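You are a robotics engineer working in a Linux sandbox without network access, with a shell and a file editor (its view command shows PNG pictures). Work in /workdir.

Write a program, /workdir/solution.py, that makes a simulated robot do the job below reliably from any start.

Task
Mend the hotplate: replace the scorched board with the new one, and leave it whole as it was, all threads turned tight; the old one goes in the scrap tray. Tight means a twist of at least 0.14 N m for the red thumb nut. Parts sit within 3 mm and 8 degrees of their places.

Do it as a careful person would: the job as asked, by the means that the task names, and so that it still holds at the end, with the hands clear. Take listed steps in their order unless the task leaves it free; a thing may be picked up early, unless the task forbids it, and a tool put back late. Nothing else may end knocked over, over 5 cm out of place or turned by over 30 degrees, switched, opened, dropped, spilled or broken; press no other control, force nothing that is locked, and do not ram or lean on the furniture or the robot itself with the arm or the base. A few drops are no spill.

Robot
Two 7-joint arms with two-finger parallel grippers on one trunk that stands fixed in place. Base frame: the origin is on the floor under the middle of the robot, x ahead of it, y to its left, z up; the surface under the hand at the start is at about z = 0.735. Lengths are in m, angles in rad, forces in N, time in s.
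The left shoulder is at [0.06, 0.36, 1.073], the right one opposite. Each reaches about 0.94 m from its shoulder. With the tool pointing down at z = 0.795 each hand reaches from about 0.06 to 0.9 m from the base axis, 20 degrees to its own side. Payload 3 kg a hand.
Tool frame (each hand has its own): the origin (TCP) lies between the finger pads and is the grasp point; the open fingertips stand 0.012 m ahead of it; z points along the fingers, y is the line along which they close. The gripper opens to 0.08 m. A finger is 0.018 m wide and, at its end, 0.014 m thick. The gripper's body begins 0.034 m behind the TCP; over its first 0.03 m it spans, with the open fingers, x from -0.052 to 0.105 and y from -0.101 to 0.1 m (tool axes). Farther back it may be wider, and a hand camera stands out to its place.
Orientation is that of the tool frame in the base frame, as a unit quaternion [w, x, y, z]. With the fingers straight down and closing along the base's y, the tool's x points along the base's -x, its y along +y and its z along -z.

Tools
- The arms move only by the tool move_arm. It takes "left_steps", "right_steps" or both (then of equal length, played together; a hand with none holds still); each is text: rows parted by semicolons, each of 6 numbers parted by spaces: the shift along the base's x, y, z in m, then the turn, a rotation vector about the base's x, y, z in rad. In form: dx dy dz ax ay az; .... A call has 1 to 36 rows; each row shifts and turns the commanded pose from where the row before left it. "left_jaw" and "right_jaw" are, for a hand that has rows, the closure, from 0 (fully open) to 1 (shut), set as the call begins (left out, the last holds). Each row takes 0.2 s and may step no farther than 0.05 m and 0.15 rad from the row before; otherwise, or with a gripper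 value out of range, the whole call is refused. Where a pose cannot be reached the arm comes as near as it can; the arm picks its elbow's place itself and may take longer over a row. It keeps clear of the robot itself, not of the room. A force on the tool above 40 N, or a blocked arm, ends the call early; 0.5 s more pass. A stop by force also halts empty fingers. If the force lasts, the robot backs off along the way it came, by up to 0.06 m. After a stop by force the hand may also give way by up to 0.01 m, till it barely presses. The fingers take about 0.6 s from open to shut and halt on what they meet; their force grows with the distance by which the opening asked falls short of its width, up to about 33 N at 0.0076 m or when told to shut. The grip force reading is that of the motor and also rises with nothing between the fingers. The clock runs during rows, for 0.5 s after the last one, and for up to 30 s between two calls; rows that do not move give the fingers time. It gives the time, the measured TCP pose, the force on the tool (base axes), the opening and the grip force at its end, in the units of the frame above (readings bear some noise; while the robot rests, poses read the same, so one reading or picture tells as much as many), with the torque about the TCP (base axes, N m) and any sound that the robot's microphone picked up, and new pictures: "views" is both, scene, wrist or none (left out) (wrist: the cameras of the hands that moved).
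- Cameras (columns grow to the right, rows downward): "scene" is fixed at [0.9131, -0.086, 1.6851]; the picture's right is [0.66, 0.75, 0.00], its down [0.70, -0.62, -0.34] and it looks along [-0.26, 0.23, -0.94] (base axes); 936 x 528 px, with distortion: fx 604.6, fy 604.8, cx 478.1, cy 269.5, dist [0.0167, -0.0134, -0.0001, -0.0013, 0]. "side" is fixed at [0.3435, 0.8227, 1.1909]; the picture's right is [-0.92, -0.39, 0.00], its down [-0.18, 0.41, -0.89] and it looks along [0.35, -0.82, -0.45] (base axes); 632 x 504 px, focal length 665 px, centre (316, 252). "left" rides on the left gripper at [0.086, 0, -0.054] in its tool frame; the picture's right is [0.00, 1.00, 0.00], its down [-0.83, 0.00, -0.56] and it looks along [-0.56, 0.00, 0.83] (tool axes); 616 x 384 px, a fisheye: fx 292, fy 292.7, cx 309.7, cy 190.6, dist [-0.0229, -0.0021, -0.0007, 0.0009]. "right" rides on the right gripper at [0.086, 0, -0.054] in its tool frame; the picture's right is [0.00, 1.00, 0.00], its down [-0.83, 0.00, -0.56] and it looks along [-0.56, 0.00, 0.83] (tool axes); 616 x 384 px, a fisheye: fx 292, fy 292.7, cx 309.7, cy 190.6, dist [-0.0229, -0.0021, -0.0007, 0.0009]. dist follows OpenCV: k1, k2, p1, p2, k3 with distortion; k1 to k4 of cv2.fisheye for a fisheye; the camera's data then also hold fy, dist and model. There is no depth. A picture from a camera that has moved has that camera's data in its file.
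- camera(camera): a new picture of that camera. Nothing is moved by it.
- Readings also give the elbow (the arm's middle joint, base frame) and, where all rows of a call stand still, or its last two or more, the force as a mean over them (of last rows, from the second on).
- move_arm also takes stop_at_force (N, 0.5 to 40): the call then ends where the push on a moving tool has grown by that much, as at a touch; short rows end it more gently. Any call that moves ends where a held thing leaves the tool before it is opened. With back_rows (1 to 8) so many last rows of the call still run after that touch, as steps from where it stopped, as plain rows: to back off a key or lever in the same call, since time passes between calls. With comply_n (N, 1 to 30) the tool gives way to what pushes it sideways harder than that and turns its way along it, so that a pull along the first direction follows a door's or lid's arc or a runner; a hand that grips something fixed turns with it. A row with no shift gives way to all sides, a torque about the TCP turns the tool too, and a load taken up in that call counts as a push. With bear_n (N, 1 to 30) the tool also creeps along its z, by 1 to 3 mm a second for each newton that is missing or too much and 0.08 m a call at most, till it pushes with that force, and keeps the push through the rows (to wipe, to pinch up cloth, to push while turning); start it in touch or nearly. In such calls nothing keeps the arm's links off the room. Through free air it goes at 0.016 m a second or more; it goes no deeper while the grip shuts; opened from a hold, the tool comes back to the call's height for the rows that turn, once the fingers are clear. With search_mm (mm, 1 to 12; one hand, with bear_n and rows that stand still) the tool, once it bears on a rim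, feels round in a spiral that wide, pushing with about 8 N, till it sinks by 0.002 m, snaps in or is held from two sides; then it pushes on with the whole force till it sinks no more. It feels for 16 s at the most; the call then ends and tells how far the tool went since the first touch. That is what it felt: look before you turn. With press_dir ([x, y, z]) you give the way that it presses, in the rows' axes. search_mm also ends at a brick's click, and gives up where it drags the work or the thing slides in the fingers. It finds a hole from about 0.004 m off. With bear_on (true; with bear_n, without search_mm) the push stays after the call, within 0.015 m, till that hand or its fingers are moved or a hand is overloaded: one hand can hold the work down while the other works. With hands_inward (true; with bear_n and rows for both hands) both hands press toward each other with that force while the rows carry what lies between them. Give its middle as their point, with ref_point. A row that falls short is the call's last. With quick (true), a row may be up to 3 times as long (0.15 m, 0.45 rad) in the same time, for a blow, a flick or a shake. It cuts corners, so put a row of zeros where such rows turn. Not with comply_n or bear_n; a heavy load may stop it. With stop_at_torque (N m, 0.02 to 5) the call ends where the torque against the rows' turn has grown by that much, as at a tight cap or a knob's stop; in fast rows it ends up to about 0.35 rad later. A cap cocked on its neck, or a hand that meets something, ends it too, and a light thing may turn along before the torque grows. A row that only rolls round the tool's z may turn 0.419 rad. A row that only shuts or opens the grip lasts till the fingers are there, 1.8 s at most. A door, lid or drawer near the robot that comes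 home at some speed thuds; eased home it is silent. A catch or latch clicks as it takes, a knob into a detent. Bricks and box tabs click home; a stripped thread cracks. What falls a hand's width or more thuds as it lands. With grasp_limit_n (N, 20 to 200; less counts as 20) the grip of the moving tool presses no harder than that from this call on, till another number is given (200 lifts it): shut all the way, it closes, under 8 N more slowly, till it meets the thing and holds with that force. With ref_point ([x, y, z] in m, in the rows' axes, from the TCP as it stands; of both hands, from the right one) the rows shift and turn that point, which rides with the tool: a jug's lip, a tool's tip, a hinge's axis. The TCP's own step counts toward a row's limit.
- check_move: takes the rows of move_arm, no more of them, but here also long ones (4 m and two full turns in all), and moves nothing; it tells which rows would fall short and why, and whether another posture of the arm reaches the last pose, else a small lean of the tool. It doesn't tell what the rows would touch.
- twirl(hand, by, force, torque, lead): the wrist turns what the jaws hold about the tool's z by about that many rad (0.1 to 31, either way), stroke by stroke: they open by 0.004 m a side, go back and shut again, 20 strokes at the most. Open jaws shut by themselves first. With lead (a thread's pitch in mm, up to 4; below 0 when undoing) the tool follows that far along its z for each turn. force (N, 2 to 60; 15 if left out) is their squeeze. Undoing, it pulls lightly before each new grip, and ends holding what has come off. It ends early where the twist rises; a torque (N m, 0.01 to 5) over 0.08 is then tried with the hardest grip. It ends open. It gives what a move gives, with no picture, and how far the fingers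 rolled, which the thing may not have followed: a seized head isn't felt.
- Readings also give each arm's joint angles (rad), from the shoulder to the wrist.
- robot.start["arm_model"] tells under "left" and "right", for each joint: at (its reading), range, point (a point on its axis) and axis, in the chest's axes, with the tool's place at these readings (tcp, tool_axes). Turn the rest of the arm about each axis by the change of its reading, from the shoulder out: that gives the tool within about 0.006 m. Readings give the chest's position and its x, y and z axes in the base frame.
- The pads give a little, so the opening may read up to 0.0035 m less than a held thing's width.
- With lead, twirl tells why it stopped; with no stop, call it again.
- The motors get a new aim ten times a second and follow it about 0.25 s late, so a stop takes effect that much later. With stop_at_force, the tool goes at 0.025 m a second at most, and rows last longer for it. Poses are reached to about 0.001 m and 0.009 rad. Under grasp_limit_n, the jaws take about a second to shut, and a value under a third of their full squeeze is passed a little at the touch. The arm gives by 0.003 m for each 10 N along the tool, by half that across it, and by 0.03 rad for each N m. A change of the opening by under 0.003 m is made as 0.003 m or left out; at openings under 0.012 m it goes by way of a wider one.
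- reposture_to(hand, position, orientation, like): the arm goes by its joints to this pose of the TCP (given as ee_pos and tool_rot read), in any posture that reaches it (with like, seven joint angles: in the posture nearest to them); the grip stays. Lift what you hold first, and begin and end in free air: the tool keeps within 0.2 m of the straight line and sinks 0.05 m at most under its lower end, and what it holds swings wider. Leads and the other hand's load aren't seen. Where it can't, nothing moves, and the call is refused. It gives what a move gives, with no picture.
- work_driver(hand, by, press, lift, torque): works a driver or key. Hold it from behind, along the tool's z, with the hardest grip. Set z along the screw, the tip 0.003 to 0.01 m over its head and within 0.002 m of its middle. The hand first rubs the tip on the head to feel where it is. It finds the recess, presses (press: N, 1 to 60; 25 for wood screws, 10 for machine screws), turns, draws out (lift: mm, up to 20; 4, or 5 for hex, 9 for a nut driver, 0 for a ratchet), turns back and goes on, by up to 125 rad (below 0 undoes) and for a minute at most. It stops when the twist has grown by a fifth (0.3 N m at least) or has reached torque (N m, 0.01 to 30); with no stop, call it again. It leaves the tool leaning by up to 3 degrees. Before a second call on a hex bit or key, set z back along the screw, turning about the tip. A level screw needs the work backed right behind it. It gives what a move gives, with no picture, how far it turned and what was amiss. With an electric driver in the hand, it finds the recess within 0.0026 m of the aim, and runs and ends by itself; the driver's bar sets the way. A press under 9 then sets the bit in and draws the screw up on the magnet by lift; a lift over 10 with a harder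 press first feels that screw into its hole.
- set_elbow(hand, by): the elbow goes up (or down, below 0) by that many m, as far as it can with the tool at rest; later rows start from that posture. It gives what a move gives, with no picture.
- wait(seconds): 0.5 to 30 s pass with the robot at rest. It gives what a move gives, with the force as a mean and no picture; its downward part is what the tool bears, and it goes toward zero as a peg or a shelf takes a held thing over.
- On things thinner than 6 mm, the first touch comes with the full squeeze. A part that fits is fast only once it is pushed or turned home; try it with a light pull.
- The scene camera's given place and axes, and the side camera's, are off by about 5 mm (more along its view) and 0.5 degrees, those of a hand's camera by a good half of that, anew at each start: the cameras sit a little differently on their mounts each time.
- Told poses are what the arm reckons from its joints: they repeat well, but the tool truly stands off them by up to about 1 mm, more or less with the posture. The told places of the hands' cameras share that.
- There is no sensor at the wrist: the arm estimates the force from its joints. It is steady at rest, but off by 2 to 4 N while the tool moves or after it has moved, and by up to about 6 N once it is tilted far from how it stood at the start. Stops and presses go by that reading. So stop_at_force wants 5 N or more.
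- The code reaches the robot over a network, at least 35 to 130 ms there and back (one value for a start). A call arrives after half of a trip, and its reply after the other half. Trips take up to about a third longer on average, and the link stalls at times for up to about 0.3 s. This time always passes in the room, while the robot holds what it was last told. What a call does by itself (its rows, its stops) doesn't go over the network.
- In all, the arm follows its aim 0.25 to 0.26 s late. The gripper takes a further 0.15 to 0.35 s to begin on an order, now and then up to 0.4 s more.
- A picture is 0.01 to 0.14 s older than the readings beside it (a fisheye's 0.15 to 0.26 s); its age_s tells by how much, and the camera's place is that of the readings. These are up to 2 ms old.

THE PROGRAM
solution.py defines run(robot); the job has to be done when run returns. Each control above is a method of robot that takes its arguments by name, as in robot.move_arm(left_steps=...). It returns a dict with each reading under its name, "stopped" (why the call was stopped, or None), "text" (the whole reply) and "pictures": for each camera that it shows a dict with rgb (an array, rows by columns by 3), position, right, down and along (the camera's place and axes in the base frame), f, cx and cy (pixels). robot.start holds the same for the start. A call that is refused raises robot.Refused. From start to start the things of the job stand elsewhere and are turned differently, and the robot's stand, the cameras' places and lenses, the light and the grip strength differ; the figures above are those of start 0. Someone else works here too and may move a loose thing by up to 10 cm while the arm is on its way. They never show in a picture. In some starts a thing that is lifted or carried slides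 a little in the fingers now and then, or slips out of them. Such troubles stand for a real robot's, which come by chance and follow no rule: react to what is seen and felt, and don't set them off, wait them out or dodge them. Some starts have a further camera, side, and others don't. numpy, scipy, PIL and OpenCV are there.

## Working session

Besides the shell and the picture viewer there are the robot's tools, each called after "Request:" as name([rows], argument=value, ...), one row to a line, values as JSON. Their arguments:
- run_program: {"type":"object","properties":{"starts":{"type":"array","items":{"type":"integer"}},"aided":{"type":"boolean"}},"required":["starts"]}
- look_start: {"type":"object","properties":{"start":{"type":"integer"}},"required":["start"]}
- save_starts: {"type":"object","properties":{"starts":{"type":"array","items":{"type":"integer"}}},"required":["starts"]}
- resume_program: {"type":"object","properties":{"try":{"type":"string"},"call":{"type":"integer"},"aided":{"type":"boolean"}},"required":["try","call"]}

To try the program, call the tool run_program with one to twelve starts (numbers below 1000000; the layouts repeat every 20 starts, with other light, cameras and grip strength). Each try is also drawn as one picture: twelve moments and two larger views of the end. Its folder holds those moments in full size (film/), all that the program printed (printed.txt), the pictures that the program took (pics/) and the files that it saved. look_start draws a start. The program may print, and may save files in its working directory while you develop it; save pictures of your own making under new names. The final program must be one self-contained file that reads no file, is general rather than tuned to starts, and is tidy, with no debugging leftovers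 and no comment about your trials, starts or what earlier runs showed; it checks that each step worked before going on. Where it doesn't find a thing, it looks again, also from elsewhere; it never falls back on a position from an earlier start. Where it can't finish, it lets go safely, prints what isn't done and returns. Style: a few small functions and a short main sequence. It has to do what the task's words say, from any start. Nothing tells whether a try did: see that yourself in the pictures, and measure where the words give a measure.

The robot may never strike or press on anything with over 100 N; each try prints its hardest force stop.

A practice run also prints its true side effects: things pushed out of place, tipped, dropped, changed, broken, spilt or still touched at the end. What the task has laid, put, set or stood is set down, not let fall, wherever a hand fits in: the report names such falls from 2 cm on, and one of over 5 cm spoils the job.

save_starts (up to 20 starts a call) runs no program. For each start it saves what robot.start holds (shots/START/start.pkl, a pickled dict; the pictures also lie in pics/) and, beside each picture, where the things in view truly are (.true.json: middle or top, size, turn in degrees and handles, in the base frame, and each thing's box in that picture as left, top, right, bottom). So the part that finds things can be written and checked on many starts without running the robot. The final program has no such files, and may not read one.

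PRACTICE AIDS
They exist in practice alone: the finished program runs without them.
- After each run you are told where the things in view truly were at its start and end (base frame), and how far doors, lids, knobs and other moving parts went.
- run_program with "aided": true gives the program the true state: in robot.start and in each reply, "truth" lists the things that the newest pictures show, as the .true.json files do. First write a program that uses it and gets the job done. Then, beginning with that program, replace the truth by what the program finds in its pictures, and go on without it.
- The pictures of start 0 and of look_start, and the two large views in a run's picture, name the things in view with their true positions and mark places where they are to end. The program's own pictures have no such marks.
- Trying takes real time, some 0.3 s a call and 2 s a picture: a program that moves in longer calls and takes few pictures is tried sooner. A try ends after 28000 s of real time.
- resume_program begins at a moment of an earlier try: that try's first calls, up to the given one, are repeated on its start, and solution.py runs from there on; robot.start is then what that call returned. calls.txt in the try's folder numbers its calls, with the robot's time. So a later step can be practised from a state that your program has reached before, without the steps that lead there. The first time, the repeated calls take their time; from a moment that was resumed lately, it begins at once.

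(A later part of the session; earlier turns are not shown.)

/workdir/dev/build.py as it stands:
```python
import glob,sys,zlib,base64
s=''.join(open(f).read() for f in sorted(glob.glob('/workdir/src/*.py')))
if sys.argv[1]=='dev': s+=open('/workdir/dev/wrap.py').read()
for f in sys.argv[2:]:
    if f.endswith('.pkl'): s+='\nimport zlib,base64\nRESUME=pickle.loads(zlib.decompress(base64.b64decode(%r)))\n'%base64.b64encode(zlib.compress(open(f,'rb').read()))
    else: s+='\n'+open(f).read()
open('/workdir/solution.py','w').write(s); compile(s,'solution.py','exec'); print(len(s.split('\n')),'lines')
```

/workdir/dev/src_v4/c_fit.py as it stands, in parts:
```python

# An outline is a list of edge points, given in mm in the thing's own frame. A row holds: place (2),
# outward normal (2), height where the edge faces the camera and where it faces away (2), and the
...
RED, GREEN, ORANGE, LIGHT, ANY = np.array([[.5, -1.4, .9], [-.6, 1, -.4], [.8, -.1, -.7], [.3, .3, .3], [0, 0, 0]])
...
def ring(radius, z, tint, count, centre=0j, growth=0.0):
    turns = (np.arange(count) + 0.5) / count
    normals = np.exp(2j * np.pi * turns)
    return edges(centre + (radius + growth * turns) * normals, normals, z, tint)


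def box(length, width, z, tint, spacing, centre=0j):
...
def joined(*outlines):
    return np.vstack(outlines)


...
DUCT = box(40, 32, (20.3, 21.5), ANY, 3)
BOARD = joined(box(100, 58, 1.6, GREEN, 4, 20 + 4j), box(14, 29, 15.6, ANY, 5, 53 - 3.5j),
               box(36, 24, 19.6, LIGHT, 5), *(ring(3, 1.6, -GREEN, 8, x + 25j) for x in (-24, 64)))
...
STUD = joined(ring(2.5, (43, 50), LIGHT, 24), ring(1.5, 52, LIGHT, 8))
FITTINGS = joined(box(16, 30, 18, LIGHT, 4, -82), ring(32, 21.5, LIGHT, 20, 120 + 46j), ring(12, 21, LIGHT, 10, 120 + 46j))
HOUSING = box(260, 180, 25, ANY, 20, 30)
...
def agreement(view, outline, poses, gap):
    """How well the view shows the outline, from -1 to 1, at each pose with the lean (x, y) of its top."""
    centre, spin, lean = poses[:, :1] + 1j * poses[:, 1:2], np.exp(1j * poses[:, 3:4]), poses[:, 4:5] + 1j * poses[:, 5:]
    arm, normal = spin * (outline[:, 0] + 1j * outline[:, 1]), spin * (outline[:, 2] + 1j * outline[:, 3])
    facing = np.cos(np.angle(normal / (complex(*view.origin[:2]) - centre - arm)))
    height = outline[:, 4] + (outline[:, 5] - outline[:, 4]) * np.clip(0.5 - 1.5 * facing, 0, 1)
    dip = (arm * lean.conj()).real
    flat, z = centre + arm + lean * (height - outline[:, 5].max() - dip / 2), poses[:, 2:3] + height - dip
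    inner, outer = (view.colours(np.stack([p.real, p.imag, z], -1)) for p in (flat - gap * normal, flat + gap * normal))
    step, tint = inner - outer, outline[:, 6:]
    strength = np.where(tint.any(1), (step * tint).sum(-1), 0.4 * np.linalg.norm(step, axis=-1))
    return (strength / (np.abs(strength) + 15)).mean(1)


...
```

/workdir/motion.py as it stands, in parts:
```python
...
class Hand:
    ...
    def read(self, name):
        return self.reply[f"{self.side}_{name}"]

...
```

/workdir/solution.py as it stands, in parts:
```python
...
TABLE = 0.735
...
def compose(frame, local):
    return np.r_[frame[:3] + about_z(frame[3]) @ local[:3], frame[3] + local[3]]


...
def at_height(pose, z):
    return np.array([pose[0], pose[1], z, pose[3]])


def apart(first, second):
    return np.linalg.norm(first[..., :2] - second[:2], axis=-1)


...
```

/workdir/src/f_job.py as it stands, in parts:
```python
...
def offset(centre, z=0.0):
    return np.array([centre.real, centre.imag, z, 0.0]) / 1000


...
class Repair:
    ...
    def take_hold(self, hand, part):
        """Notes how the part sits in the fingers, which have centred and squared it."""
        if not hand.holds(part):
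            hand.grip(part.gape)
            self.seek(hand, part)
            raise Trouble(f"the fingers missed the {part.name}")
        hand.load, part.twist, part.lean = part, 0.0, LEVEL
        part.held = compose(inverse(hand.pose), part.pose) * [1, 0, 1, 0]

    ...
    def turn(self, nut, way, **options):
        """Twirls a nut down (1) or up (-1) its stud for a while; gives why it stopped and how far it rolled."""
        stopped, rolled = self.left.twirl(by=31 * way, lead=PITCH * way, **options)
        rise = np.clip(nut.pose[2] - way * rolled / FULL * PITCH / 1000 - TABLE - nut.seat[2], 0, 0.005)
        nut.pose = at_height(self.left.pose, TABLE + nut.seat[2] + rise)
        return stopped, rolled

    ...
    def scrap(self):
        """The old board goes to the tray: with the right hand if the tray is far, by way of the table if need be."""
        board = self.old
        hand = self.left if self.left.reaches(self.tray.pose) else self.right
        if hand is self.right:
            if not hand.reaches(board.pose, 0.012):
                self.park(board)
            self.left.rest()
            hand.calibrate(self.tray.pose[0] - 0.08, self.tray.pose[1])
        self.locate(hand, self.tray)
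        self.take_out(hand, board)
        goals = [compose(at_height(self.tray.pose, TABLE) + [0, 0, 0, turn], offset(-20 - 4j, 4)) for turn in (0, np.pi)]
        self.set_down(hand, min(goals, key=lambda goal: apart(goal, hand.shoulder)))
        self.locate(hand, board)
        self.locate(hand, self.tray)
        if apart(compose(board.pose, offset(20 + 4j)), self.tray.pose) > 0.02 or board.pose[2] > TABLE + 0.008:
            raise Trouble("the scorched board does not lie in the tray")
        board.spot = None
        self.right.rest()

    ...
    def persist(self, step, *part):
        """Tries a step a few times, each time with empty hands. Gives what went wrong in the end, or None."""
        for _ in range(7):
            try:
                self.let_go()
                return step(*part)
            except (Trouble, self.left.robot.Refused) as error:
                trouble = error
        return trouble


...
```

```bash
cd /workdir; python3 - <<'E'
def sub(f,a,b):
    s=open(f).read(); assert s.count(a)==1,(f,a,s.count(a)); open(f,'w').write(s.replace(a,b))
sub('src/c_fit.py','''FITTINGS = joined(box(16, 30, 18, LIGHT, 4, -82), ring(32, 21.5, LIGHT, 20, 120 + 46j), ring(12, 21, LIGHT, 10, 120 + 46j))''',
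'''FITTINGS = joined(box(16, 30, 18, LIGHT, 4, -82),  # the hotplate's terminal block and fan
                  ring(32, 21.5, LIGHT, 20, 120 + 46j), ring(12, 21, LIGHT, 10, 120 + 46j))''')
sub('src/c_fit.py','''    centre, spin, lean = poses[:, :1] + 1j * poses[:, 1:2], np.exp(1j * poses[:, 3:4]), poses[:, 4:5] + 1j * poses[:, 5:]
''','''    centre, lean = poses[:, :1] + 1j * poses[:, 1:2], poses[:, 4:5] + 1j * poses[:, 5:]
    spin = np.exp(1j * poses[:, 3:4])
''')
sub('src/c_fit.py','''# An outline is a list''','''# ---------------------------------------------------------------- recognising things

# An outline is a list''')
sub('src/f_job.py','''        goals = [compose(at_height(self.tray.pose, TABLE) + [0, 0, 0, turn], offset(-20 - 4j, 4)) for turn in (0, np.pi)]
''','''        floor = at_height(self.tray.pose, TABLE)
        goals = [compose(floor + [0, 0, 0, turn], offset(-BOARD_MIDDLE, 4)) for turn in (0, np.pi)]
''')
sub('src/f_job.py','''        if apart(compose(board.pose, offset(20 + 4j)), self.tray.pose) > 0.02 or board.pose[2] > TABLE + 0.008:''',
'''        if apart(compose(board.pose, offset(BOARD_MIDDLE)), self.tray.pose) > 0.02 or board.pose[2] > TABLE + 0.008:''')
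sub('src/c_fit.py','''BOARD = joined(box(100, 58, 1.6, GREEN, 4, 20 + 4j),''','''BOARD_MIDDLE = 20 + 4j  # from its heat sink, by which it is held
BOARD = joined(box(100, 58, 1.6, GREEN, 4, BOARD_MIDDLE),''')
E
python3 dev/build.py final; awk 'length>120' solution.py; python3 - <<'E'
import ast,re,collections
s=open('/workdir/solution.py').read(); t=ast.parse(s)
names=[n.name for n in ast.walk(t) if isinstance(n,(ast.FunctionDef,ast.ClassDef))]+[x.id for n in t.body if isinstance(n,ast.Assign) for tt in n.targets for x in ast.walk(tt) if isinstance(x,ast.Name)]
print([n for n in names if len(re.findall(r'\b'+n+r'\b',s))<2])
exec(s,{})
E
cp -r src dev/src_v5; cp solution.py dev/final_v5.py
```

```text
813 lines
['run']
```

Request:
run_program(starts=[160,161,162,163,164,165,166,167,168,169,170,171])

```text
start 160: the program ran to its end; ended at 2011 s after 691 calls; force stops 0; side effects: none; picture: runs/027_start160/film.png
truly, at the start (base frame, m): hotplate middle [0.765, 0.151, 0.766], turned -76.0 degrees; new board middle [0.654, 0.382, 0.745], turned -113.0 degrees; air duct middle [0.717, 0.128, 0.756], turned -76.0 degrees; heating coil middle [0.76, 0.169, 0.78], turned -76.0 degrees; heat sensor middle [0.757, 0.18, 0.796], turned -76.0 degrees; red thumb nut middle [0.777, 0.1, 0.784], turned -76.0 degrees; red thumb nut middle [0.816, 0.237, 0.784], turned -76.0 degrees; red thumb nut middle [0.679, 0.202, 0.784], turned -76.0 degrees; scorched board middle [0.726, 0.11, 0.753], turned -76.0 degrees; scrap top [0.715, -0.131, 0.739], turned -98.0 degrees; scrap tray middle [0.715, -0.131, 0.746], turned -98.0 degrees; soldering gun plug middle [0.868, -0.074, 0.773], turned -99.0 degrees; power strip switch middle [0.9, -0.08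, 0.765], turned to 12.0 degrees (shut -12.0, open 12.0); soldering gun cord middle [0.929, -0.071, 0.758]; timer knob middle [0.665, -0.426, 0.747], turned -90.0 degrees; power strip middle [0.947, -0.087, 0.748], turned -99.0 degrees
truly, at the end (base frame, m): hotplate middle [0.758, 0.156, 0.766], turned -76.0 degrees; new board middle [0.719, 0.114, 0.753], turned -76.0 degrees; air duct middle [0.71, 0.132, 0.756], turned -75.0 degrees; heating coil middle [0.754, 0.173, 0.78], turned -76.0 degrees; heat sensor middle [0.751, 0.185, 0.796], turned -75.0 degrees; red thumb nut middle [0.771, 0.105, 0.784], turned -147.0 degrees; red thumb nut middle [0.809, 0.242, 0.784], turned -127.0 degrees; red thumb nut middle [0.672, 0.207, 0.784], turned 75.0 degrees; scorched board middle [0.715, -0.131, 0.749], turned 81.0 degrees; scrap top [0.715, -0.131, 0.739], turned -98.0 degrees; contact block middle [0.632, -0.495, 0.753], turned -90.0 degrees; timer knob middle [0.665, -0.426, 0.747], turned -90.0 degrees; switch cam middle [0.64, -0.558, 0.742], turned -90.0 degrees; black box capacitor middle [0.635, 0.62, 0.751], turned -90.0 degrees; blue gear middle [0.7, -0.488, 0.745], turned -90.0 degrees; yellow gear middle [0.708, -0.558, 0.745], turned -90.0 degrees
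truly, parts that move: power strip switch turns from -12 (shut) to 12 (open) degrees: 12 at the start, 12 to 12 on the way, 12 at the end; long nose pliers handle turns from 0 (shut) to 32 (open) degrees: 0 at the start, 0 to 0 on the way, 0 at the end; red clip jaw turns from 0 (shut) to 28 (open) degrees: -0 at the start, -0 to -0 on the way, -0 at the end

start 161: the program ran to its end; ended at 1950 s after 671 calls; force stops 0; side effects: none; picture: runs/027_start161/film.png
truly, at the start (base frame, m): hotplate middle [0.597, 0.086, 0.766], turned -96.0 degrees; new board middle [0.603, 0.334, 0.745], turned -106.0 degrees; air duct middle [0.544, 0.081, 0.756], turned -96.0 degrees; heating coil middle [0.599, 0.105, 0.78], turned -96.0 degrees; heat sensor middle [0.6, 0.116, 0.796], turned -96.0 degrees; red thumb nut middle [0.592, 0.034, 0.784], turned -96.0 degrees; red thumb nut middle [0.675, 0.15, 0.784], turned -96.0 degrees; red thumb nut middle [0.533, 0.164, 0.784], turned -96.0 degrees; scorched board middle [0.546, 0.061, 0.753], turned -96.0 degrees; scrap top [0.597, -0.194, 0.739], turned -107.0 degrees; scrap tray middle [0.597, -0.194, 0.746], turned -107.0 degrees; soldering gun plug middle [0.768, -0.075, 0.773], turned -99.0 degrees; timer knob middle [0.565, -0.426, 0.747], turned -90.0 degrees; power strip switch middle [0.799, -0.08, 0.765], turned to 12.0 degrees (shut -12.0, open 12.0); white gear middle [0.645, -0.425, 0.745], turned -90.0 degrees; soldering gun cord middle [0.829, -0.071, 0.758]
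truly, at the end (base frame, m): hotplate middle [0.583, 0.094, 0.766], turned -95.0 degrees; new board middle [0.532, 0.069, 0.753], turned -95.0 degrees; air duct middle [0.53, 0.089, 0.756], turned -96.0 degrees; heating coil middle [0.585, 0.112, 0.78], turned -95.0 degrees; heat sensor middle [0.586, 0.124, 0.796], turned -60.0 degrees; red thumb nut middle [0.578, 0.043, 0.784], turned 78.0 degrees; red thumb nut middle [0.66, 0.158, 0.784], turned 106.0 degrees; red thumb nut middle [0.519, 0.172, 0.784], turned 96.0 degrees; scorched board middle [0.596, -0.195, 0.749], turned -107.0 degrees; scrap top [0.597, -0.194, 0.739], turned -107.0 degrees; contact block middle [0.532, -0.495, 0.753], turned -90.0 degrees; timer knob middle [0.565, -0.426, 0.747], turned -90.0 degrees; switch cam middle [0.54, -0.558, 0.742], turned -90.0 degrees; blue gear middle [0.6, -0.488, 0.745], turned -90.0 degrees; black box capacitor middle [0.535, 0.62, 0.751], turned -90.0 degrees; yellow gear middle [0.608, -0.558, 0.745], turned -90.0 degrees
truly, parts that move: power strip switch turns from -12 (shut) to 12 (open) degrees: 12 at the start, 12 to 12 on the way, 12 at the end

start 162: the program ran to its end; ended at 1885 s after 637 calls; force stops 0; side effects: none; picture: runs/027_start162/film.png
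truly, at the start (base frame, m): hotplate middle [0.675, 0.167, 0.766], turned -87.0 degrees; new board middle [0.65, 0.422, 0.745], turned -1.0 degrees; air duct middle [0.623, 0.155, 0.756], turned -87.0 degrees; heating coil middle [0.674, 0.186, 0.78], turned -87.0 degrees; heat sensor middle [0.673, 0.197, 0.796], turned -87.0 degrees; red thumb nut middle [0.677, 0.115, 0.784], turned -87.0 degrees; red thumb nut middle [0.742, 0.242, 0.784], turned -87.0 degrees; red thumb nut middle [0.6, 0.235, 0.784], turned -87.0 degrees; scorched board middle [0.628, 0.135, 0.753], turned -87.0 degrees; scrap top [0.684, -0.074, 0.739], turned -108.0 degrees; scrap tray middle [0.684, -0.074, 0.746], turned -108.0 degrees; soldering gun plug middle [0.818, -0.024, 0.773], turned -99.0 degrees; power strip switch middle [0.85, -0.03, 0.765], turned to 12.0 degrees (shut -12.0, open 12.0); timer knob middle [0.615, -0.376, 0.747], turned -90.0 degrees; soldering gun cord middle [0.879, -0.021, 0.758]
truly, at the end (base frame, m): hotplate middle [0.661, 0.173, 0.766], turned -84.0 degrees; new board middle [0.616, 0.138, 0.753], turned -84.0 degrees; air duct middle [0.61, 0.157, 0.756], turned -84.0 degrees; heating coil middle [0.659, 0.191, 0.78], turned -84.0 degrees; heat sensor middle [0.658, 0.202, 0.796], turned -82.0 degrees; red thumb nut middle [0.666, 0.121, 0.784], turned 66.0 degrees; red thumb nut middle [0.724, 0.25, 0.784], turned 87.0 degrees; red thumb nut middle [0.583, 0.236, 0.784], turned 104.0 degrees; scorched board middle [0.684, -0.075, 0.749], turned -108.0 degrees; scrap top [0.684, -0.074, 0.739], turned -108.0 degrees; contact block middle [0.582, -0.445, 0.753], turned -90.0 degrees; switch cam middle [0.59, -0.508, 0.742], turned -90.0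 degrees; timer knob middle [0.615, -0.376, 0.747], turned -90.0 degrees; blue gear middle [0.65, -0.438, 0.745], turned -90.0 degrees; yellow gear middle [0.658, -0.508, 0.745], turned -90.0 degrees; black box capacitor middle [0.585, 0.67, 0.751], turned -90.0 degrees
truly, parts that move: power strip switch turns from -12 (shut) to 12 (open) degrees: 12 at the start, 12 to 12 on the way, 12 at the end; red clip jaw turns from 0 (shut) to 28 (open) degrees: -0 at the start, -0 to -0 on the way, -0 at the end

start 163: the program ran to its end; ended at 1909 s after 657 calls; force stops 0; side effects: none; picture: runs/027_start163/film.png
truly, at the start (base frame, m): hotplate middle [0.655, 0.046, 0.766], turned -82.0 degrees; new board middle [0.634, 0.245, 0.745], turned -163.0 degrees; air duct middle [0.605, 0.028, 0.756], turned -82.0 degrees; heating coil middle [0.652, 0.064, 0.78], turned -82.0 degrees; heat sensor middle [0.65, 0.075, 0.796], turned -82.0 degrees; red thumb nut middle [0.662, -0.006, 0.784], turned -82.0 degrees; red thumb nut middle [0.715, 0.126, 0.784], turned -82.0 degrees; red thumb nut middle [0.574, 0.105, 0.784], turned -82.0 degrees; scorched board middle [0.612, 0.009, 0.753], turned -82.0 degrees; scrap top [0.618, -0.226, 0.739], turned -105.0 degrees; scrap tray middle [0.618, -0.226, 0.746], turned -105.0 degrees; soldering gun plug middle [0.818, -0.124, 0.773], turned -99.0 degrees; power strip switch middle [0.85, -0.13, 0.765], turned to 12.0 degrees (shut -12.0, open 12.0); timer knob middle [0.615, -0.476, 0.747], turned -90.0 degrees; white gear middle [0.695, -0.475, 0.745], turned -90.0 degrees; soldering gun cord middle [0.879, -0.121, 0.758]
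truly, at the end (base frame, m): hotplate middle [0.64, 0.051, 0.766], turned -80.0 degrees; new board middle [0.598, 0.013, 0.753], turned -80.0 degrees; air duct middle [0.59, 0.031, 0.756], turned -80.0 degrees; heating coil middle [0.637, 0.069, 0.78], turned -80.0 degrees; heat sensor middle [0.635, 0.08, 0.796], turned -78.0 degrees; red thumb nut middle [0.649, -0.001, 0.784], turned -150.0 degrees; red thumb nut middle [0.698, 0.133, 0.784], turned -127.0 degrees; red thumb nut middle [0.558, 0.109, 0.784], turned 58.0 degrees; scorched board middle [0.619, -0.225, 0.749], turned 75.0 degrees; scrap top [0.618, -0.226, 0.739], turned -105.0 degrees; contact block middle [0.582, -0.545, 0.753], turned -90.0 degrees; timer knob middle [0.615, -0.476, 0.747], turned -90.0 degrees; black box capacitor middle [0.585, 0.57, 0.751], turned -90.0 degrees; switch cam middle [0.59, -0.608, 0.742], turned -90.0 degrees; round buzzer middle [0.585, 0.645, 0.745], turned -90.0 degrees; blue gear middle [0.65, -0.538, 0.745], turned -90.0 degrees
truly, parts that move: power strip switch turns from -12 (shut) to 12 (open) degrees: 12 at the start, 12 to 12 on the way, 12 at the end

start 164: the program ran to its end; ended at 1965 s after 670 calls; force stops 0; side effects: none; picture: runs/027_start164/film.png
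truly, at the start (base frame, m): hotplate middle [0.585, 0.212, 0.766], turned -88.0 degrees; new board middle [0.519, 0.451, 0.745], turned 115.0 degrees; air duct middle [0.534, 0.2, 0.756], turned -88.0 degrees; heating coil middle [0.585, 0.23, 0.78], turned -88.0 degrees; heat sensor middle [0.584, 0.242, 0.796], turned -88.0 degrees; red thumb nut middle [0.587, 0.16, 0.784], turned -88.0 degrees; red thumb nut middle [0.654, 0.285, 0.784], turned -88.0 degrees; red thumb nut middle [0.512, 0.281, 0.784], turned -88.0 degrees; scorched board middle [0.538, 0.18, 0.753], turned -88.0 degrees; scrap top [0.535, -0.062, 0.739], turned -58.0 degrees; scrap tray middle [0.535, -0.062, 0.746], turned -58.0 degrees; soldering gun plug middle [0.718, 0.026, 0.773], turned -99.0 degrees; power strip switch middle [0.75, 0.02, 0.765], turned to 12.0 degrees (shut -12.0, open 12.0); soldering gun cord middle [0.779, 0.029, 0.758]; timer knob middle [0.515, -0.326, 0.747], turned -90.0 degrees; power strip middle [0.797, 0.013, 0.748], turned -99.0 degrees
truly, at the end (base frame, m): hotplate middle [0.57, 0.219, 0.766], turned -87.0 degrees; new board middle [0.523, 0.187, 0.753], turned -87.0 degrees; air duct middle [0.519, 0.206, 0.756], turned -87.0 degrees; heating coil middle [0.569, 0.238, 0.78], turned -88.0 degrees; heat sensor middle [0.568, 0.249, 0.796], turned -85.0 degrees; red thumb nut middle [0.572, 0.167, 0.784], turned 88.0 degrees; red thumb nut middle [0.638, 0.293, 0.784], turned 81.0 degrees; red thumb nut middle [0.496, 0.287, 0.784], turned 104.0 degrees; scorched board middle [0.534, -0.062, 0.749], turned -58.0 degrees; scrap top [0.535, -0.062, 0.739], turned -58.0 degrees; contact block middle [0.482, -0.395, 0.753], turned -90.0 degrees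; switch cam middle [0.49, -0.458, 0.742], turned -90.0 degrees; timer knob middle [0.515, -0.326, 0.747], turned -90.0 degrees; yellow gear middle [0.558, -0.458, 0.745], turned -90.0 degrees; blue gear middle [0.55, -0.388, 0.745], turned -90.0 degrees; spring barrel middle [0.63, -0.458, 0.746], turned -90.0 degrees
truly, parts that move: power strip switch turns from -12 (shut) to 12 (open) degrees: 12 at the start, 12 to 12 on the way, 12 at the end

start 165: the program ran to its end; ended at 1938 s after 657 calls; force stops 0; side effects: none; picture: runs/027_start165/film.png
truly, at the start (base frame, m): hotplate middle [0.674, 0.166, 0.766], turned -87.0 degrees; new board middle [0.646, 0.372, 0.745], turned -179.0 degrees; air duct middle [0.623, 0.153, 0.756], turned -87.0 degrees; heating coil middle [0.673, 0.185, 0.78], turned -87.0 degrees; heat sensor middle [0.673, 0.196, 0.796], turned -87.0 degrees; red thumb nut middle [0.678, 0.114, 0.784], turned -87.0 degrees; red thumb nut middle [0.741, 0.241, 0.784], turned -87.0 degrees; red thumb nut middle [0.599, 0.233, 0.784], turned -87.0 degrees; scorched board middle [0.628, 0.133, 0.753], turned -87.0 degrees; scrap top [0.619, -0.131, 0.739], turned -93.0 degrees; scrap tray middle [0.619, -0.131, 0.746], turned -93.0 degrees; soldering gun plug middle [0.768, -0.075, 0.773], turned -99.0 degrees; power strip switch middle [0.799, -0.08, 0.765], turned to 12.0 degrees (shut -12.0, open 12.0); timer knob middle [0.565, -0.426, 0.747], turned -90.0 degrees; white gear middle [0.645, -0.425, 0.745], turned -90.0 degrees; soldering gun cord middle [0.829, -0.071, 0.758]
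truly, at the end (base frame, m): hotplate middle [0.668, 0.172, 0.766], turned -87.0 degrees; new board middle [0.622, 0.139, 0.753], turned -86.0 degrees; air duct middle [0.616, 0.16, 0.756], turned -87.0 degrees; heating coil middle [0.667, 0.19, 0.78], turned -87.0 degrees; heat sensor middle [0.666, 0.202, 0.796], turned -86.0 degrees; red thumb nut middle [0.671, 0.12, 0.784], turned 61.0 degrees; red thumb nut middle [0.735, 0.247, 0.784], turned 77.0 degrees; red thumb nut middle [0.593, 0.239, 0.784], turned 107.0 degrees; scorched board middle [0.619, -0.131, 0.749], turned -93.0 degrees; scrap top [0.619, -0.131, 0.739], turned -93.0 degrees; contact block middle [0.532, -0.495, 0.753], turned -90.0 degrees; timer knob middle [0.565, -0.426, 0.747], turned -90.0 degrees; switch cam middle [0.54, -0.558, 0.742], turned -90.0 degrees; blue gear middle [0.6, -0.488, 0.745], turned -90.0 degrees; black box capacitor middle [0.535, 0.62, 0.751], turned -90.0 degrees; yellow gear middle [0.608, -0.558, 0.745], turned -90.0 degrees
truly, parts that move: power strip switch turns from -12 (shut) to 12 (open) degrees: 12 at the start, 12 to 12 on the way, 12 at the end; red clip jaw turns from 0 (shut) to 28 (open) degrees: -0 at the start, -0 to -0 on the way, -0 at the end; long nose pliers handle turns from 0 (shut) to 32 (open) degrees: 0 at the start, 0 to 0 on the way, 0 at the end

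start 166: the program ran to its end; ended at 1919 s after 657 calls; force stops 0; side effects: none; picture: runs/027_start166/film.png
truly, at the start (base frame, m): hotplate middle [0.636, 0.13, 0.766], turned -89.0 degrees; new board middle [0.59, 0.438, 0.745], turned 42.0 degrees; air duct middle [0.584, 0.119, 0.756], turned -89.0 degrees; heating coil middle [0.636, 0.148, 0.78], turned -89.0 degrees; heat sensor middle [0.635, 0.16, 0.796], turned -89.0 degrees; red thumb nut middle [0.637, 0.078, 0.784], turned -89.0 degrees; red thumb nut middle [0.705, 0.202, 0.784], turned -89.0 degrees; red thumb nut middle [0.563, 0.199, 0.784], turned -89.0 degrees; scorched board middle [0.589, 0.099, 0.753], turned -89.0 degrees; scrap top [0.688, -0.162, 0.739], turned -78.0 degrees; scrap tray middle [0.688, -0.162, 0.746], turned -78.0 degrees; timer knob middle [0.615, -0.376, 0.747], turned -90.0 degrees; white gear middle [0.695, -0.375, 0.745], turned -90.0 degrees; soldering gun plug middle [0.818, -0.024, 0.773], turned -99.0 degrees; power strip switch middle [0.85, -0.03, 0.765], turned to 12.0 degrees (shut -12.0, open 12.0); contact block middle [0.582, -0.445, 0.753], turned -90.0 degrees
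truly, at the end (base frame, m): hotplate middle [0.628, 0.138, 0.766], turned -89.0 degrees; new board middle [0.58, 0.107, 0.753], turned -89.0 degrees; air duct middle [0.576, 0.126, 0.756], turned -89.0 degrees; heating coil middle [0.628, 0.156, 0.78], turned -89.0 degrees; heat sensor middle [0.627, 0.168, 0.796], turned -87.0 degrees; red thumb nut middle [0.628, 0.086, 0.784], turned 70.0 degrees; red thumb nut middle [0.697, 0.21, 0.784], turned 82.0 degrees; red thumb nut middle [0.555, 0.207, 0.784], turned 104.0 degrees; scorched board middle [0.689, -0.161, 0.749], turned -78.0 degrees; scrap top [0.688, -0.161, 0.739], turned -78.0 degrees; contact block middle [0.582, -0.445, 0.753], turned -90.0 degrees; switch cam middle [0.59, -0.508, 0.742], turned -90.0 degrees; timer knob middle [0.615, -0.376, 0.747], turned -90.0 degrees; blue gear middle [0.65, -0.438, 0.745], turned -90.0 degrees; yellow gear middle [0.658, -0.508, 0.745], turned -90.0 degrees; black box capacitor middle [0.585, 0.67, 0.751], turned -90.0 degrees
truly, parts that move: power strip switch turns from -12 (shut) to 12 (open) degrees: 12 at the start, 12 to 12 on the way, 12 at the end

start 167: the program ran to its end; ended at 2068 s after 722 calls; force stops 0; side effects: none; picture: runs/027_start167/film.png
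truly, at the start (base frame, m): hotplate middle [0.656, 0.129, 0.766], turned -87.0 degrees; new board middle [0.676, 0.356, 0.745], turned 132.0 degrees; air duct middle [0.604, 0.116, 0.756], turned -87.0 degrees; heating coil middle [0.655, 0.147, 0.78], turned -87.0 degrees; heat sensor middle [0.655, 0.159, 0.796], turned -87.0 degrees; red thumb nut middle [0.658, 0.077, 0.784], turned -87.0 degrees; red thumb nut middle [0.724, 0.203, 0.784], turned -87.0 degrees; red thumb nut middle [0.582, 0.197, 0.784], turned -87.0 degrees; scorched board middle [0.609, 0.097, 0.753], turned -87.0 degrees; scrap top [0.674, -0.208, 0.739], turned -120.0 degrees; scrap tray middle [0.674, -0.208, 0.746], turned -120.0 degrees; soldering gun plug middle [0.818, -0.074, 0.773], turned -99.0 degrees; timer knob middle [0.615, -0.426, 0.747], turned -90.0 degrees; power strip switch middle [0.85, -0.08, 0.765], turned to 12.0 degrees (shut -12.0, open 12.0); white gear middle [0.695, -0.425, 0.745], turned -90.0 degrees; soldering gun cord middle [0.879, -0.071, 0.758]
truly, at the end (base frame, m): hotplate middle [0.65, 0.134, 0.766], turned -87.0 degrees; new board middle [0.603, 0.101, 0.753], turned -87.0 degrees; air duct middle [0.598, 0.121, 0.756], turned -87.0 degrees; heating coil middle [0.648, 0.152, 0.78], turned -87.0 degrees; heat sensor middle [0.648, 0.164, 0.796], turned -86.0 degrees; red thumb nut middle [0.652, 0.082, 0.784], turned 66.0 degrees; red thumb nut middle [0.717, 0.208, 0.784], turned 118.0 degrees; red thumb nut middle [0.575, 0.201, 0.784], turned 102.0 degrees; scorched board middle [0.674, -0.207, 0.749], turned 60.0 degrees; scrap top [0.674, -0.208, 0.739], turned -120.0 degrees; contact block middle [0.582, -0.495, 0.753], turned -90.0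 degrees; timer knob middle [0.615, -0.426, 0.747], turned -90.0 degrees; switch cam middle [0.59, -0.558, 0.742], turned -90.0 degrees; black box capacitor middle [0.585, 0.62, 0.751], turned -90.0 degrees; blue gear middle [0.65, -0.488, 0.745], turned -90.0 degrees; yellow gear middle [0.658, -0.558, 0.745], turned -90.0 degrees
truly, parts that move: power strip switch turns from -12 (shut) to 12 (open) degrees: 12 at the start, 12 to 12 on the way, 12 at the end

start 168: the program ran to its end; ended at 2035 s after 709 calls; force stops 0; side effects: none; picture: runs/027_start168/film.png
truly, at the start (base frame, m): hotplate middle [0.593, 0.151, 0.766], turned -89.0 degrees; new board middle [0.611, 0.39, 0.745], turned 1.0 degrees; air duct middle [0.541, 0.14, 0.756], turned -89.0 degrees; heating coil middle [0.593, 0.169, 0.78], turned -89.0 degrees; heat sensor middle [0.592, 0.181, 0.796], turned -89.0 degrees; red thumb nut middle [0.594, 0.099, 0.784], turned -89.0 degrees; red thumb nut middle [0.663, 0.223, 0.784], turned -89.0 degrees; red thumb nut middle [0.521, 0.221, 0.784], turned -89.0 degrees; scorched board middle [0.545, 0.12, 0.753], turned -89.0 degrees; scrap top [0.591, -0.107, 0.739], turned -110.0 degrees; scrap tray middle [0.591, -0.107, 0.746], turned -110.0 degrees; black box capacitor middle [0.535, 0.62, 0.751], turned -90.0 degrees; fuse carrier middle [0.6, 0.65, 0.747], turned -90.0 degrees; small transformer middle [0.665, 0.645, 0.751], turned -90.0 degrees; round buzzer middle [0.535, 0.695, 0.745], turned -90.0 degrees; soldering gun plug middle [0.768, -0.074, 0.773], turned -99.0 degrees
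truly, at the end (base frame, m): hotplate middle [0.583, 0.157, 0.766], turned -89.0 degrees; new board middle [0.536, 0.127, 0.753], turned -88.0 degrees; air duct middle [0.53, 0.146, 0.756], turned -88.0 degrees; heating coil middle [0.582, 0.176, 0.78], turned -89.0 degrees; heat sensor middle [0.583, 0.187, 0.796], turned -86.0 degrees; red thumb nut middle [0.584, 0.105, 0.784], turned 87.0 degrees; red thumb nut middle [0.653, 0.23, 0.784], turned 91.0 degrees; red thumb nut middle [0.511, 0.227, 0.784], turned 93.0 degrees; scorched board middle [0.592, -0.107, 0.749], turned -110.0 degrees; scrap top [0.591, -0.107, 0.739], turned -110.0 degrees; contact block middle [0.532, -0.495, 0.753], turned -90.0 degrees; timer knob middle [0.565, -0.426, 0.747], turned -90.0 degrees; switch cam middle [0.54, -0.558, 0.742], turned -90.0 degrees; black box capacitor middle [0.535, 0.62, 0.751], turned -90.0 degrees; blue gear middle [0.6, -0.488, 0.745], turned -90.0 degrees; yellow gear middle [0.608, -0.558, 0.745], turned -90.0 degrees
truly, parts that move: power strip switch turns from -12 (shut) to 12 (open) degrees: 12 at the start, 12 to 12 on the way, 12 at the end

start 169: the program ran to its end; ended at 1949 s after 662 calls; force stops 0; side effects: none; picture: runs/027_start169/film.png
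truly, at the start (base frame, m): hotplate middle [0.607, 0.149, 0.766], turned -85.0 degrees; new board middle [0.678, 0.43, 0.745], turned -49.0 degrees; air duct middle [0.556, 0.135, 0.756], turned -85.0 degrees; heating coil middle [0.605, 0.168, 0.78], turned -85.0 degrees; heat sensor middle [0.604, 0.179, 0.796], turned -85.0 degrees; red thumb nut middle [0.611, 0.097, 0.784], turned -85.0 degrees; red thumb nut middle [0.671, 0.226, 0.784], turned -85.0 degrees; red thumb nut middle [0.53, 0.214, 0.784], turned -85.0 degrees; scorched board middle [0.561, 0.115, 0.753], turned -85.0 degrees; scrap top [0.642, -0.113, 0.739], turned -88.0 degrees; scrap tray middle [0.642, -0.113, 0.746], turned -88.0 degrees; soldering gun plug middle [0.768, -0.025, 0.773], turned -99.0 degrees; timer knob middle [0.565, -0.376, 0.747], turned -90.0 degrees; power strip switch middle [0.8, -0.03, 0.765], turned to 12.0 degrees (shut -12.0, open 12.0); white gear middle [0.645, -0.375, 0.745], turned -90.0 degrees; black box capacitor middle [0.535, 0.67, 0.751], turned -90.0 degrees
truly, at the end (base frame, m): hotplate middle [0.601, 0.154, 0.766], turned -85.0 degrees; new board middle [0.556, 0.12, 0.753], turned -85.0 degrees; air duct middle [0.551, 0.14, 0.756], turned -85.0 degrees; heating coil middle [0.6, 0.172, 0.78], turned -85.0 degrees; heat sensor middle [0.599, 0.184, 0.796], turned -83.0 degrees; red thumb nut middle [0.606, 0.102, 0.784], turned 71.0 degrees; red thumb nut middle [0.666, 0.231, 0.784], turned 86.0 degrees; red thumb nut middle [0.525, 0.219, 0.784], turned 108.0 degrees; scorched board middle [0.644, -0.112, 0.749], turned -88.0 degrees; scrap top [0.643, -0.113, 0.739], turned -88.0 degrees; contact block middle [0.532, -0.445, 0.753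], turned -90.0 degrees; switch cam middle [0.54, -0.508, 0.742], turned -90.0 degrees; timer knob middle [0.565, -0.376, 0.747], turned -90.0 degrees; blue gear middle [0.6, -0.438, 0.745], turned -90.0 degrees; yellow gear middle [0.608, -0.508, 0.745], turned -90.0 degrees; black box capacitor middle [0.535, 0.67, 0.751], turned -90.0 degrees
truly, parts that move: power strip switch turns from -12 (shut) to 12 (open) degrees: 12 at the start, 12 to 12 on the way, 12 at the end

start 170: the program ran to its end; ended at 1901 s after 641 calls; force stops 0; side effects: none; picture: runs/027_start170/film.png
truly, at the start (base frame, m): hotplate middle [0.559, 0.154, 0.766], turned -84.0 degrees; new board middle [0.579, 0.408, 0.745], turned 95.0 degrees; air duct middle [0.509, 0.138, 0.756], turned -84.0 degrees; heating coil middle [0.557, 0.172, 0.78], turned -84.0 degrees; heat sensor middle [0.556, 0.184, 0.796], turned -84.0 degrees; red thumb nut middle [0.565, 0.102, 0.784], turned -84.0 degrees; red thumb nut middle [0.623, 0.232, 0.784], turned -84.0 degrees; red thumb nut middle [0.481, 0.217, 0.784], turned -84.0 degrees; scorched board middle [0.515, 0.119, 0.753], turned -84.0 degrees; scrap top [0.538, -0.126, 0.739], turned -73.0 degrees; scrap tray middle [0.538, -0.126, 0.746], turned -73.0 degrees; soldering gun plug middle [0.718, -0.025, 0.773], turned -99.0 degrees; power strip switch middle [0.75, -0.03, 0.765], turned to 12.0 degrees (shut -12.0, open 12.0); soldering gun cord middle [0.779, -0.021, 0.758]; timer knob middle [0.515, -0.376, 0.747], turned -90.0 degrees; white gear middle [0.595, -0.375, 0.745], turned -90.0 degrees
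truly, at the end (base frame, m): hotplate middle [0.54, 0.162, 0.766], turned -83.0 degrees; new board middle [0.496, 0.126, 0.753], turned -83.0 degrees; air duct middle [0.49, 0.146, 0.756], turned -84.0 degrees; heating coil middle [0.537, 0.18, 0.78], turned -83.0 degrees; heat sensor middle [0.536, 0.192, 0.796], turned -82.0 degrees; red thumb nut middle [0.546, 0.11, 0.784], turned -102.0 degrees; red thumb nut middle [0.602, 0.241, 0.784], turned 111.0 degrees; red thumb nut middle [0.461, 0.224, 0.784], turned 111.0 degrees; scorched board middle [0.536, -0.127, 0.749], turned -73.0 degrees; scrap top [0.538, -0.126, 0.739], turned -73.0 degrees; contact block middle [0.482, -0.445, 0.753], turned -90.0 degrees; switch cam middle [0.49, -0.508, 0.742], turned -90.0 degrees; timer knob middle [0.515, -0.376, 0.747], turned -90.0 degrees; blue gear middle [0.55, -0.438, 0.745], turned -90.0 degrees; yellow gear middle [0.558, -0.508, 0.745], turned -90.0 degrees; white gear middle [0.595, -0.375, 0.745], turned -90.0 degrees
truly, parts that move: power strip switch turns from -12 (shut) to 12 (open) degrees: 12 at the start, 12 to 12 on the way, 12 at the end

start 171: the program ran to its end; ended at 1903 s after 639 calls; force stops 0; side effects: none; picture: runs/027_start171/film.png
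truly, at the start (base frame, m): hotplate middle [0.582, 0.119, 0.766], turned -91.0 degrees; new board middle [0.609, 0.382, 0.745], turned 70.0 degrees; air duct middle [0.53, 0.11, 0.756], turned -91.0 degrees; heating coil middle [0.582, 0.138, 0.78], turned -91.0 degrees; heat sensor middle [0.583, 0.149, 0.796], turned -91.0 degrees; red thumb nut middle [0.581, 0.067, 0.784], turned -91.0 degrees; red thumb nut middle [0.655, 0.189, 0.784], turned -91.0 degrees; red thumb nut middle [0.513, 0.192, 0.784], turned -91.0 degrees; scorched board middle [0.533, 0.09, 0.753], turned -91.0 degrees; scrap top [0.533, -0.13, 0.739], turned -54.0 degrees; scrap tray middle [0.533, -0.13, 0.746], turned -54.0 degrees; black box capacitor middle [0.485, 0.62, 0.751], turned -90.0 degrees; soldering gun plug middle [0.718, -0.074, 0.773], turned -99.0 degrees; small transformer middle [0.615, 0.645, 0.751], turned -90.0 degrees; fuse carrier middle [0.55, 0.65, 0.747], turned -90.0 degrees; key scrap board middle [0.825, 0.505, 0.746], turned -80.0 degrees
truly, at the end (base frame, m): hotplate middle [0.566, 0.128, 0.766], turned -91.0 degrees; new board middle [0.518, 0.098, 0.753], turned -91.0 degrees; air duct middle [0.513, 0.119, 0.756], turned -91.0 degrees; heating coil middle [0.567, 0.147, 0.78], turned -91.0 degrees; heat sensor middle [0.566, 0.158, 0.796], turned -86.0 degrees; red thumb nut middle [0.565, 0.076, 0.784], turned 85.0 degrees; red thumb nut middle [0.638, 0.198, 0.784], turned 104.0 degrees; red thumb nut middle [0.496, 0.2, 0.784], turned 102.0 degrees; scorched board middle [0.532, -0.128, 0.749], turned -53.0 degrees; scrap top [0.533, -0.13, 0.739], turned -54.0 degrees; contact block middle [0.482, -0.495, 0.753], turned -90.0 degrees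; timer knob middle [0.515, -0.426, 0.747], turned -90.0 degrees; switch cam middle [0.49, -0.558, 0.742], turned -90.0 degrees; blue gear middle [0.55, -0.488, 0.745], turned -90.0 degrees; black box capacitor middle [0.485, 0.62, 0.751], turned -90.0 degrees; yellow gear middle [0.558, -0.558, 0.745], turned -90.0 degrees
truly, parts that move: power strip switch turns from -12 (shut) to 12 (open) degrees: 12 at the start, 12 to 12 on the way, 12 at the end
```

```bash
cd /workdir; wc -c runs/027_*/printed.txt | head -13; ls runs/027_start161; sed -n 1,3p runs/027_start161/calls.txt; cut -d' ' -f4- runs/027_*/calls.txt | sort | uniq -c | sort -rn | head -20
python3 - <<'E'
import pickle,glob,re,numpy as np
for run,name in (('024_start123','heat sensor'),('024_start134','air duct'),('024_start135','red thumb nut'),('026_start41','red thumb nut'),('026_start57','red thumb nut')):
    last=None; print(run)
    for f in sorted(glob.glob(f'runs/{run}/v*.pkl'),key=lambda f:int(re.findall(r'v(\d+)\.pkl',f)[0])):
        d=pickle.load(open(f,'rb'))
        cur=sorted((round(t['centre'][0],2),round(t['centre'][1],2),t['yaw']) for t in d['truth'] if t['name']==name and t['foot_top_z'][0]<0.737)
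        if cur and cur!=last: print('  ',f.split('/')[-1],cur); last=cur
E
```

```text
0 runs/027_start160/printed.txt
0 runs/027_start161/printed.txt
0 runs/027_start162/printed.txt
0 runs/027_start163/printed.txt
0 runs/027_start164/printed.txt
0 runs/027_start165/printed.txt
0 runs/027_start166/printed.txt
0 runs/027_start167/printed.txt
0 runs/027_start168/printed.txt
0 runs/027_start169/printed.txt
0 runs/027_start170/printed.txt
0 runs/027_start171/printed.txt
0 total
calls.txt
film
film.png
pics
printed.txt
solution.py
1 2.2 s move_arm
2 3.5 s move_arm
3 4.8 s wait
   4219 move_arm
   1748 wait
   1748 camera
    291 twirl
      7 reposture_to
024_start123
   v71.pkl [(0.69, 0.41, -97.0)]
   v635.pkl [(0.75, 0.48, -96.0)]
   v667.pkl [(0.71, 0.34, -87.0)]
024_start134
   v281.pkl [(0.79, 0.59, -92.0)]
   v382.pkl [(0.76, 0.55, -90.0)]
024_start135
   v121.pkl [(0.81, 0.57, -121.0)]
   v170.pkl [(0.81, 0.57, -121.0), (0.83, 0.52, -106.0)]
   v220.pkl [(0.65, 0.39, 159.0), (0.81, 0.57, -121.0), (0.83, 0.52, -106.0)]
   v507.pkl [(0.81, 0.57, -121.0), (0.83, 0.52, -106.0)]
   v556.pkl [(0.81, 0.57, -121.0), (0.85, 0.43, -127.0)]
   v593.pkl [(0.81, 0.57, -121.0)]
026_start41
   v93.pkl [(0.68, 0.31, -76.0)]
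   v143.pkl [(0.68, 0.31, -76.0), (0.69, 0.38, 129.0)]
   v193.pkl [(0.65, 0.42, 141.0), (0.68, 0.31, -76.0), (0.69, 0.38, 129.0)]
   v221.pkl [(0.65, 0.42, 141.0), (0.69, 0.38, 129.0)]
   v272.pkl [(0.65, 0.42, 141.0), (0.66, 0.33, 133.0)]
   v309.pkl [(0.65, 0.42, 141.0)]
026_start57
   v91.pkl [(0.67, 0.35, 103.0)]
   v141.pkl [(0.52, 0.3, 164.0), (0.67, 0.35, 103.0)]
   v191.pkl [(0.52, 0.3, 164.0), (0.67, 0.3, 135.0), (0.67, 0.35, 103.0)]
   v219.pkl [(0.52, 0.3, 164.0), (0.67, 0.3, 135.0)]
   v270.pkl [(0.5, 0.38, 162.0), (0.67, 0.3, 135.0)]
   v307.pkl [(0.67, 0.3, 135.0)]
```

View /workdir/runs/027_start161/film.png

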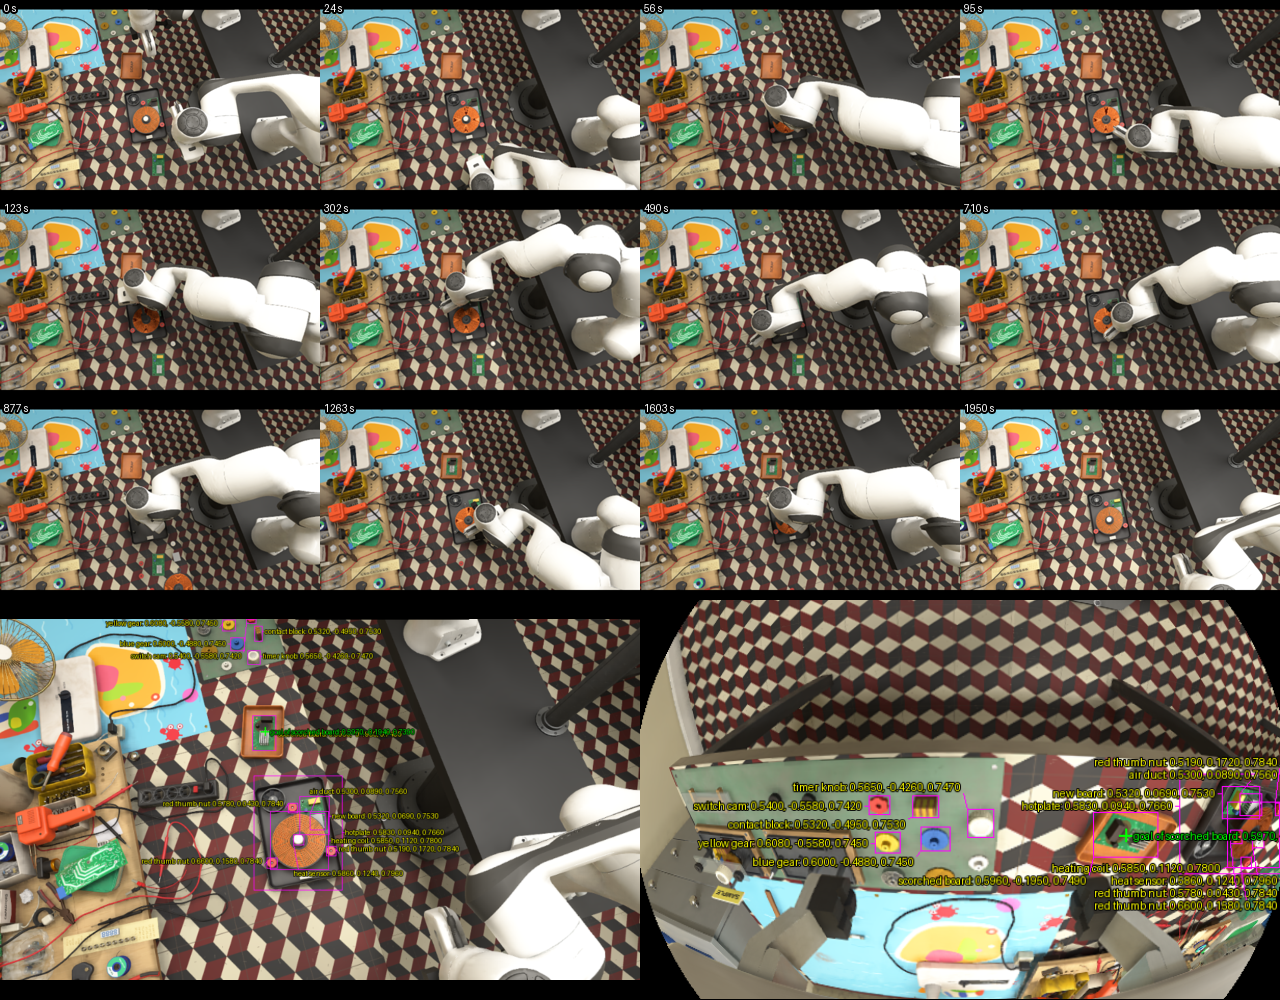

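```bash
cd /workdir; python3 - <<'E'
def sub(f,a,b):
    s=open(f).read(); assert s.count(a)==1,(f,a,s.count(a)); open(f,'w').write(s.replace(a,b))
sub('src/f_job.py','''        """Notes how the part sits in the fingers, which have centred and squared it."""''',
'''        """Notes how the part sits in the fingers. They centre and square it; the round sensor keeps its turn."""''')
sub('src/f_job.py','part.pose) * [1, 0, 1, 0]','part.pose) * [1, 0, 1, part is self.sensor]')
sub('src/f_job.py','''                trouble = error
''','''                trouble = error
                print(f"Setback: {trouble}.")
''')
E
python3 dev/build.py final; awk 'length>120' solution.py; cp -r src dev/src_v6; cp solution.py dev/final_v6.py
```

```text
814 lines
```

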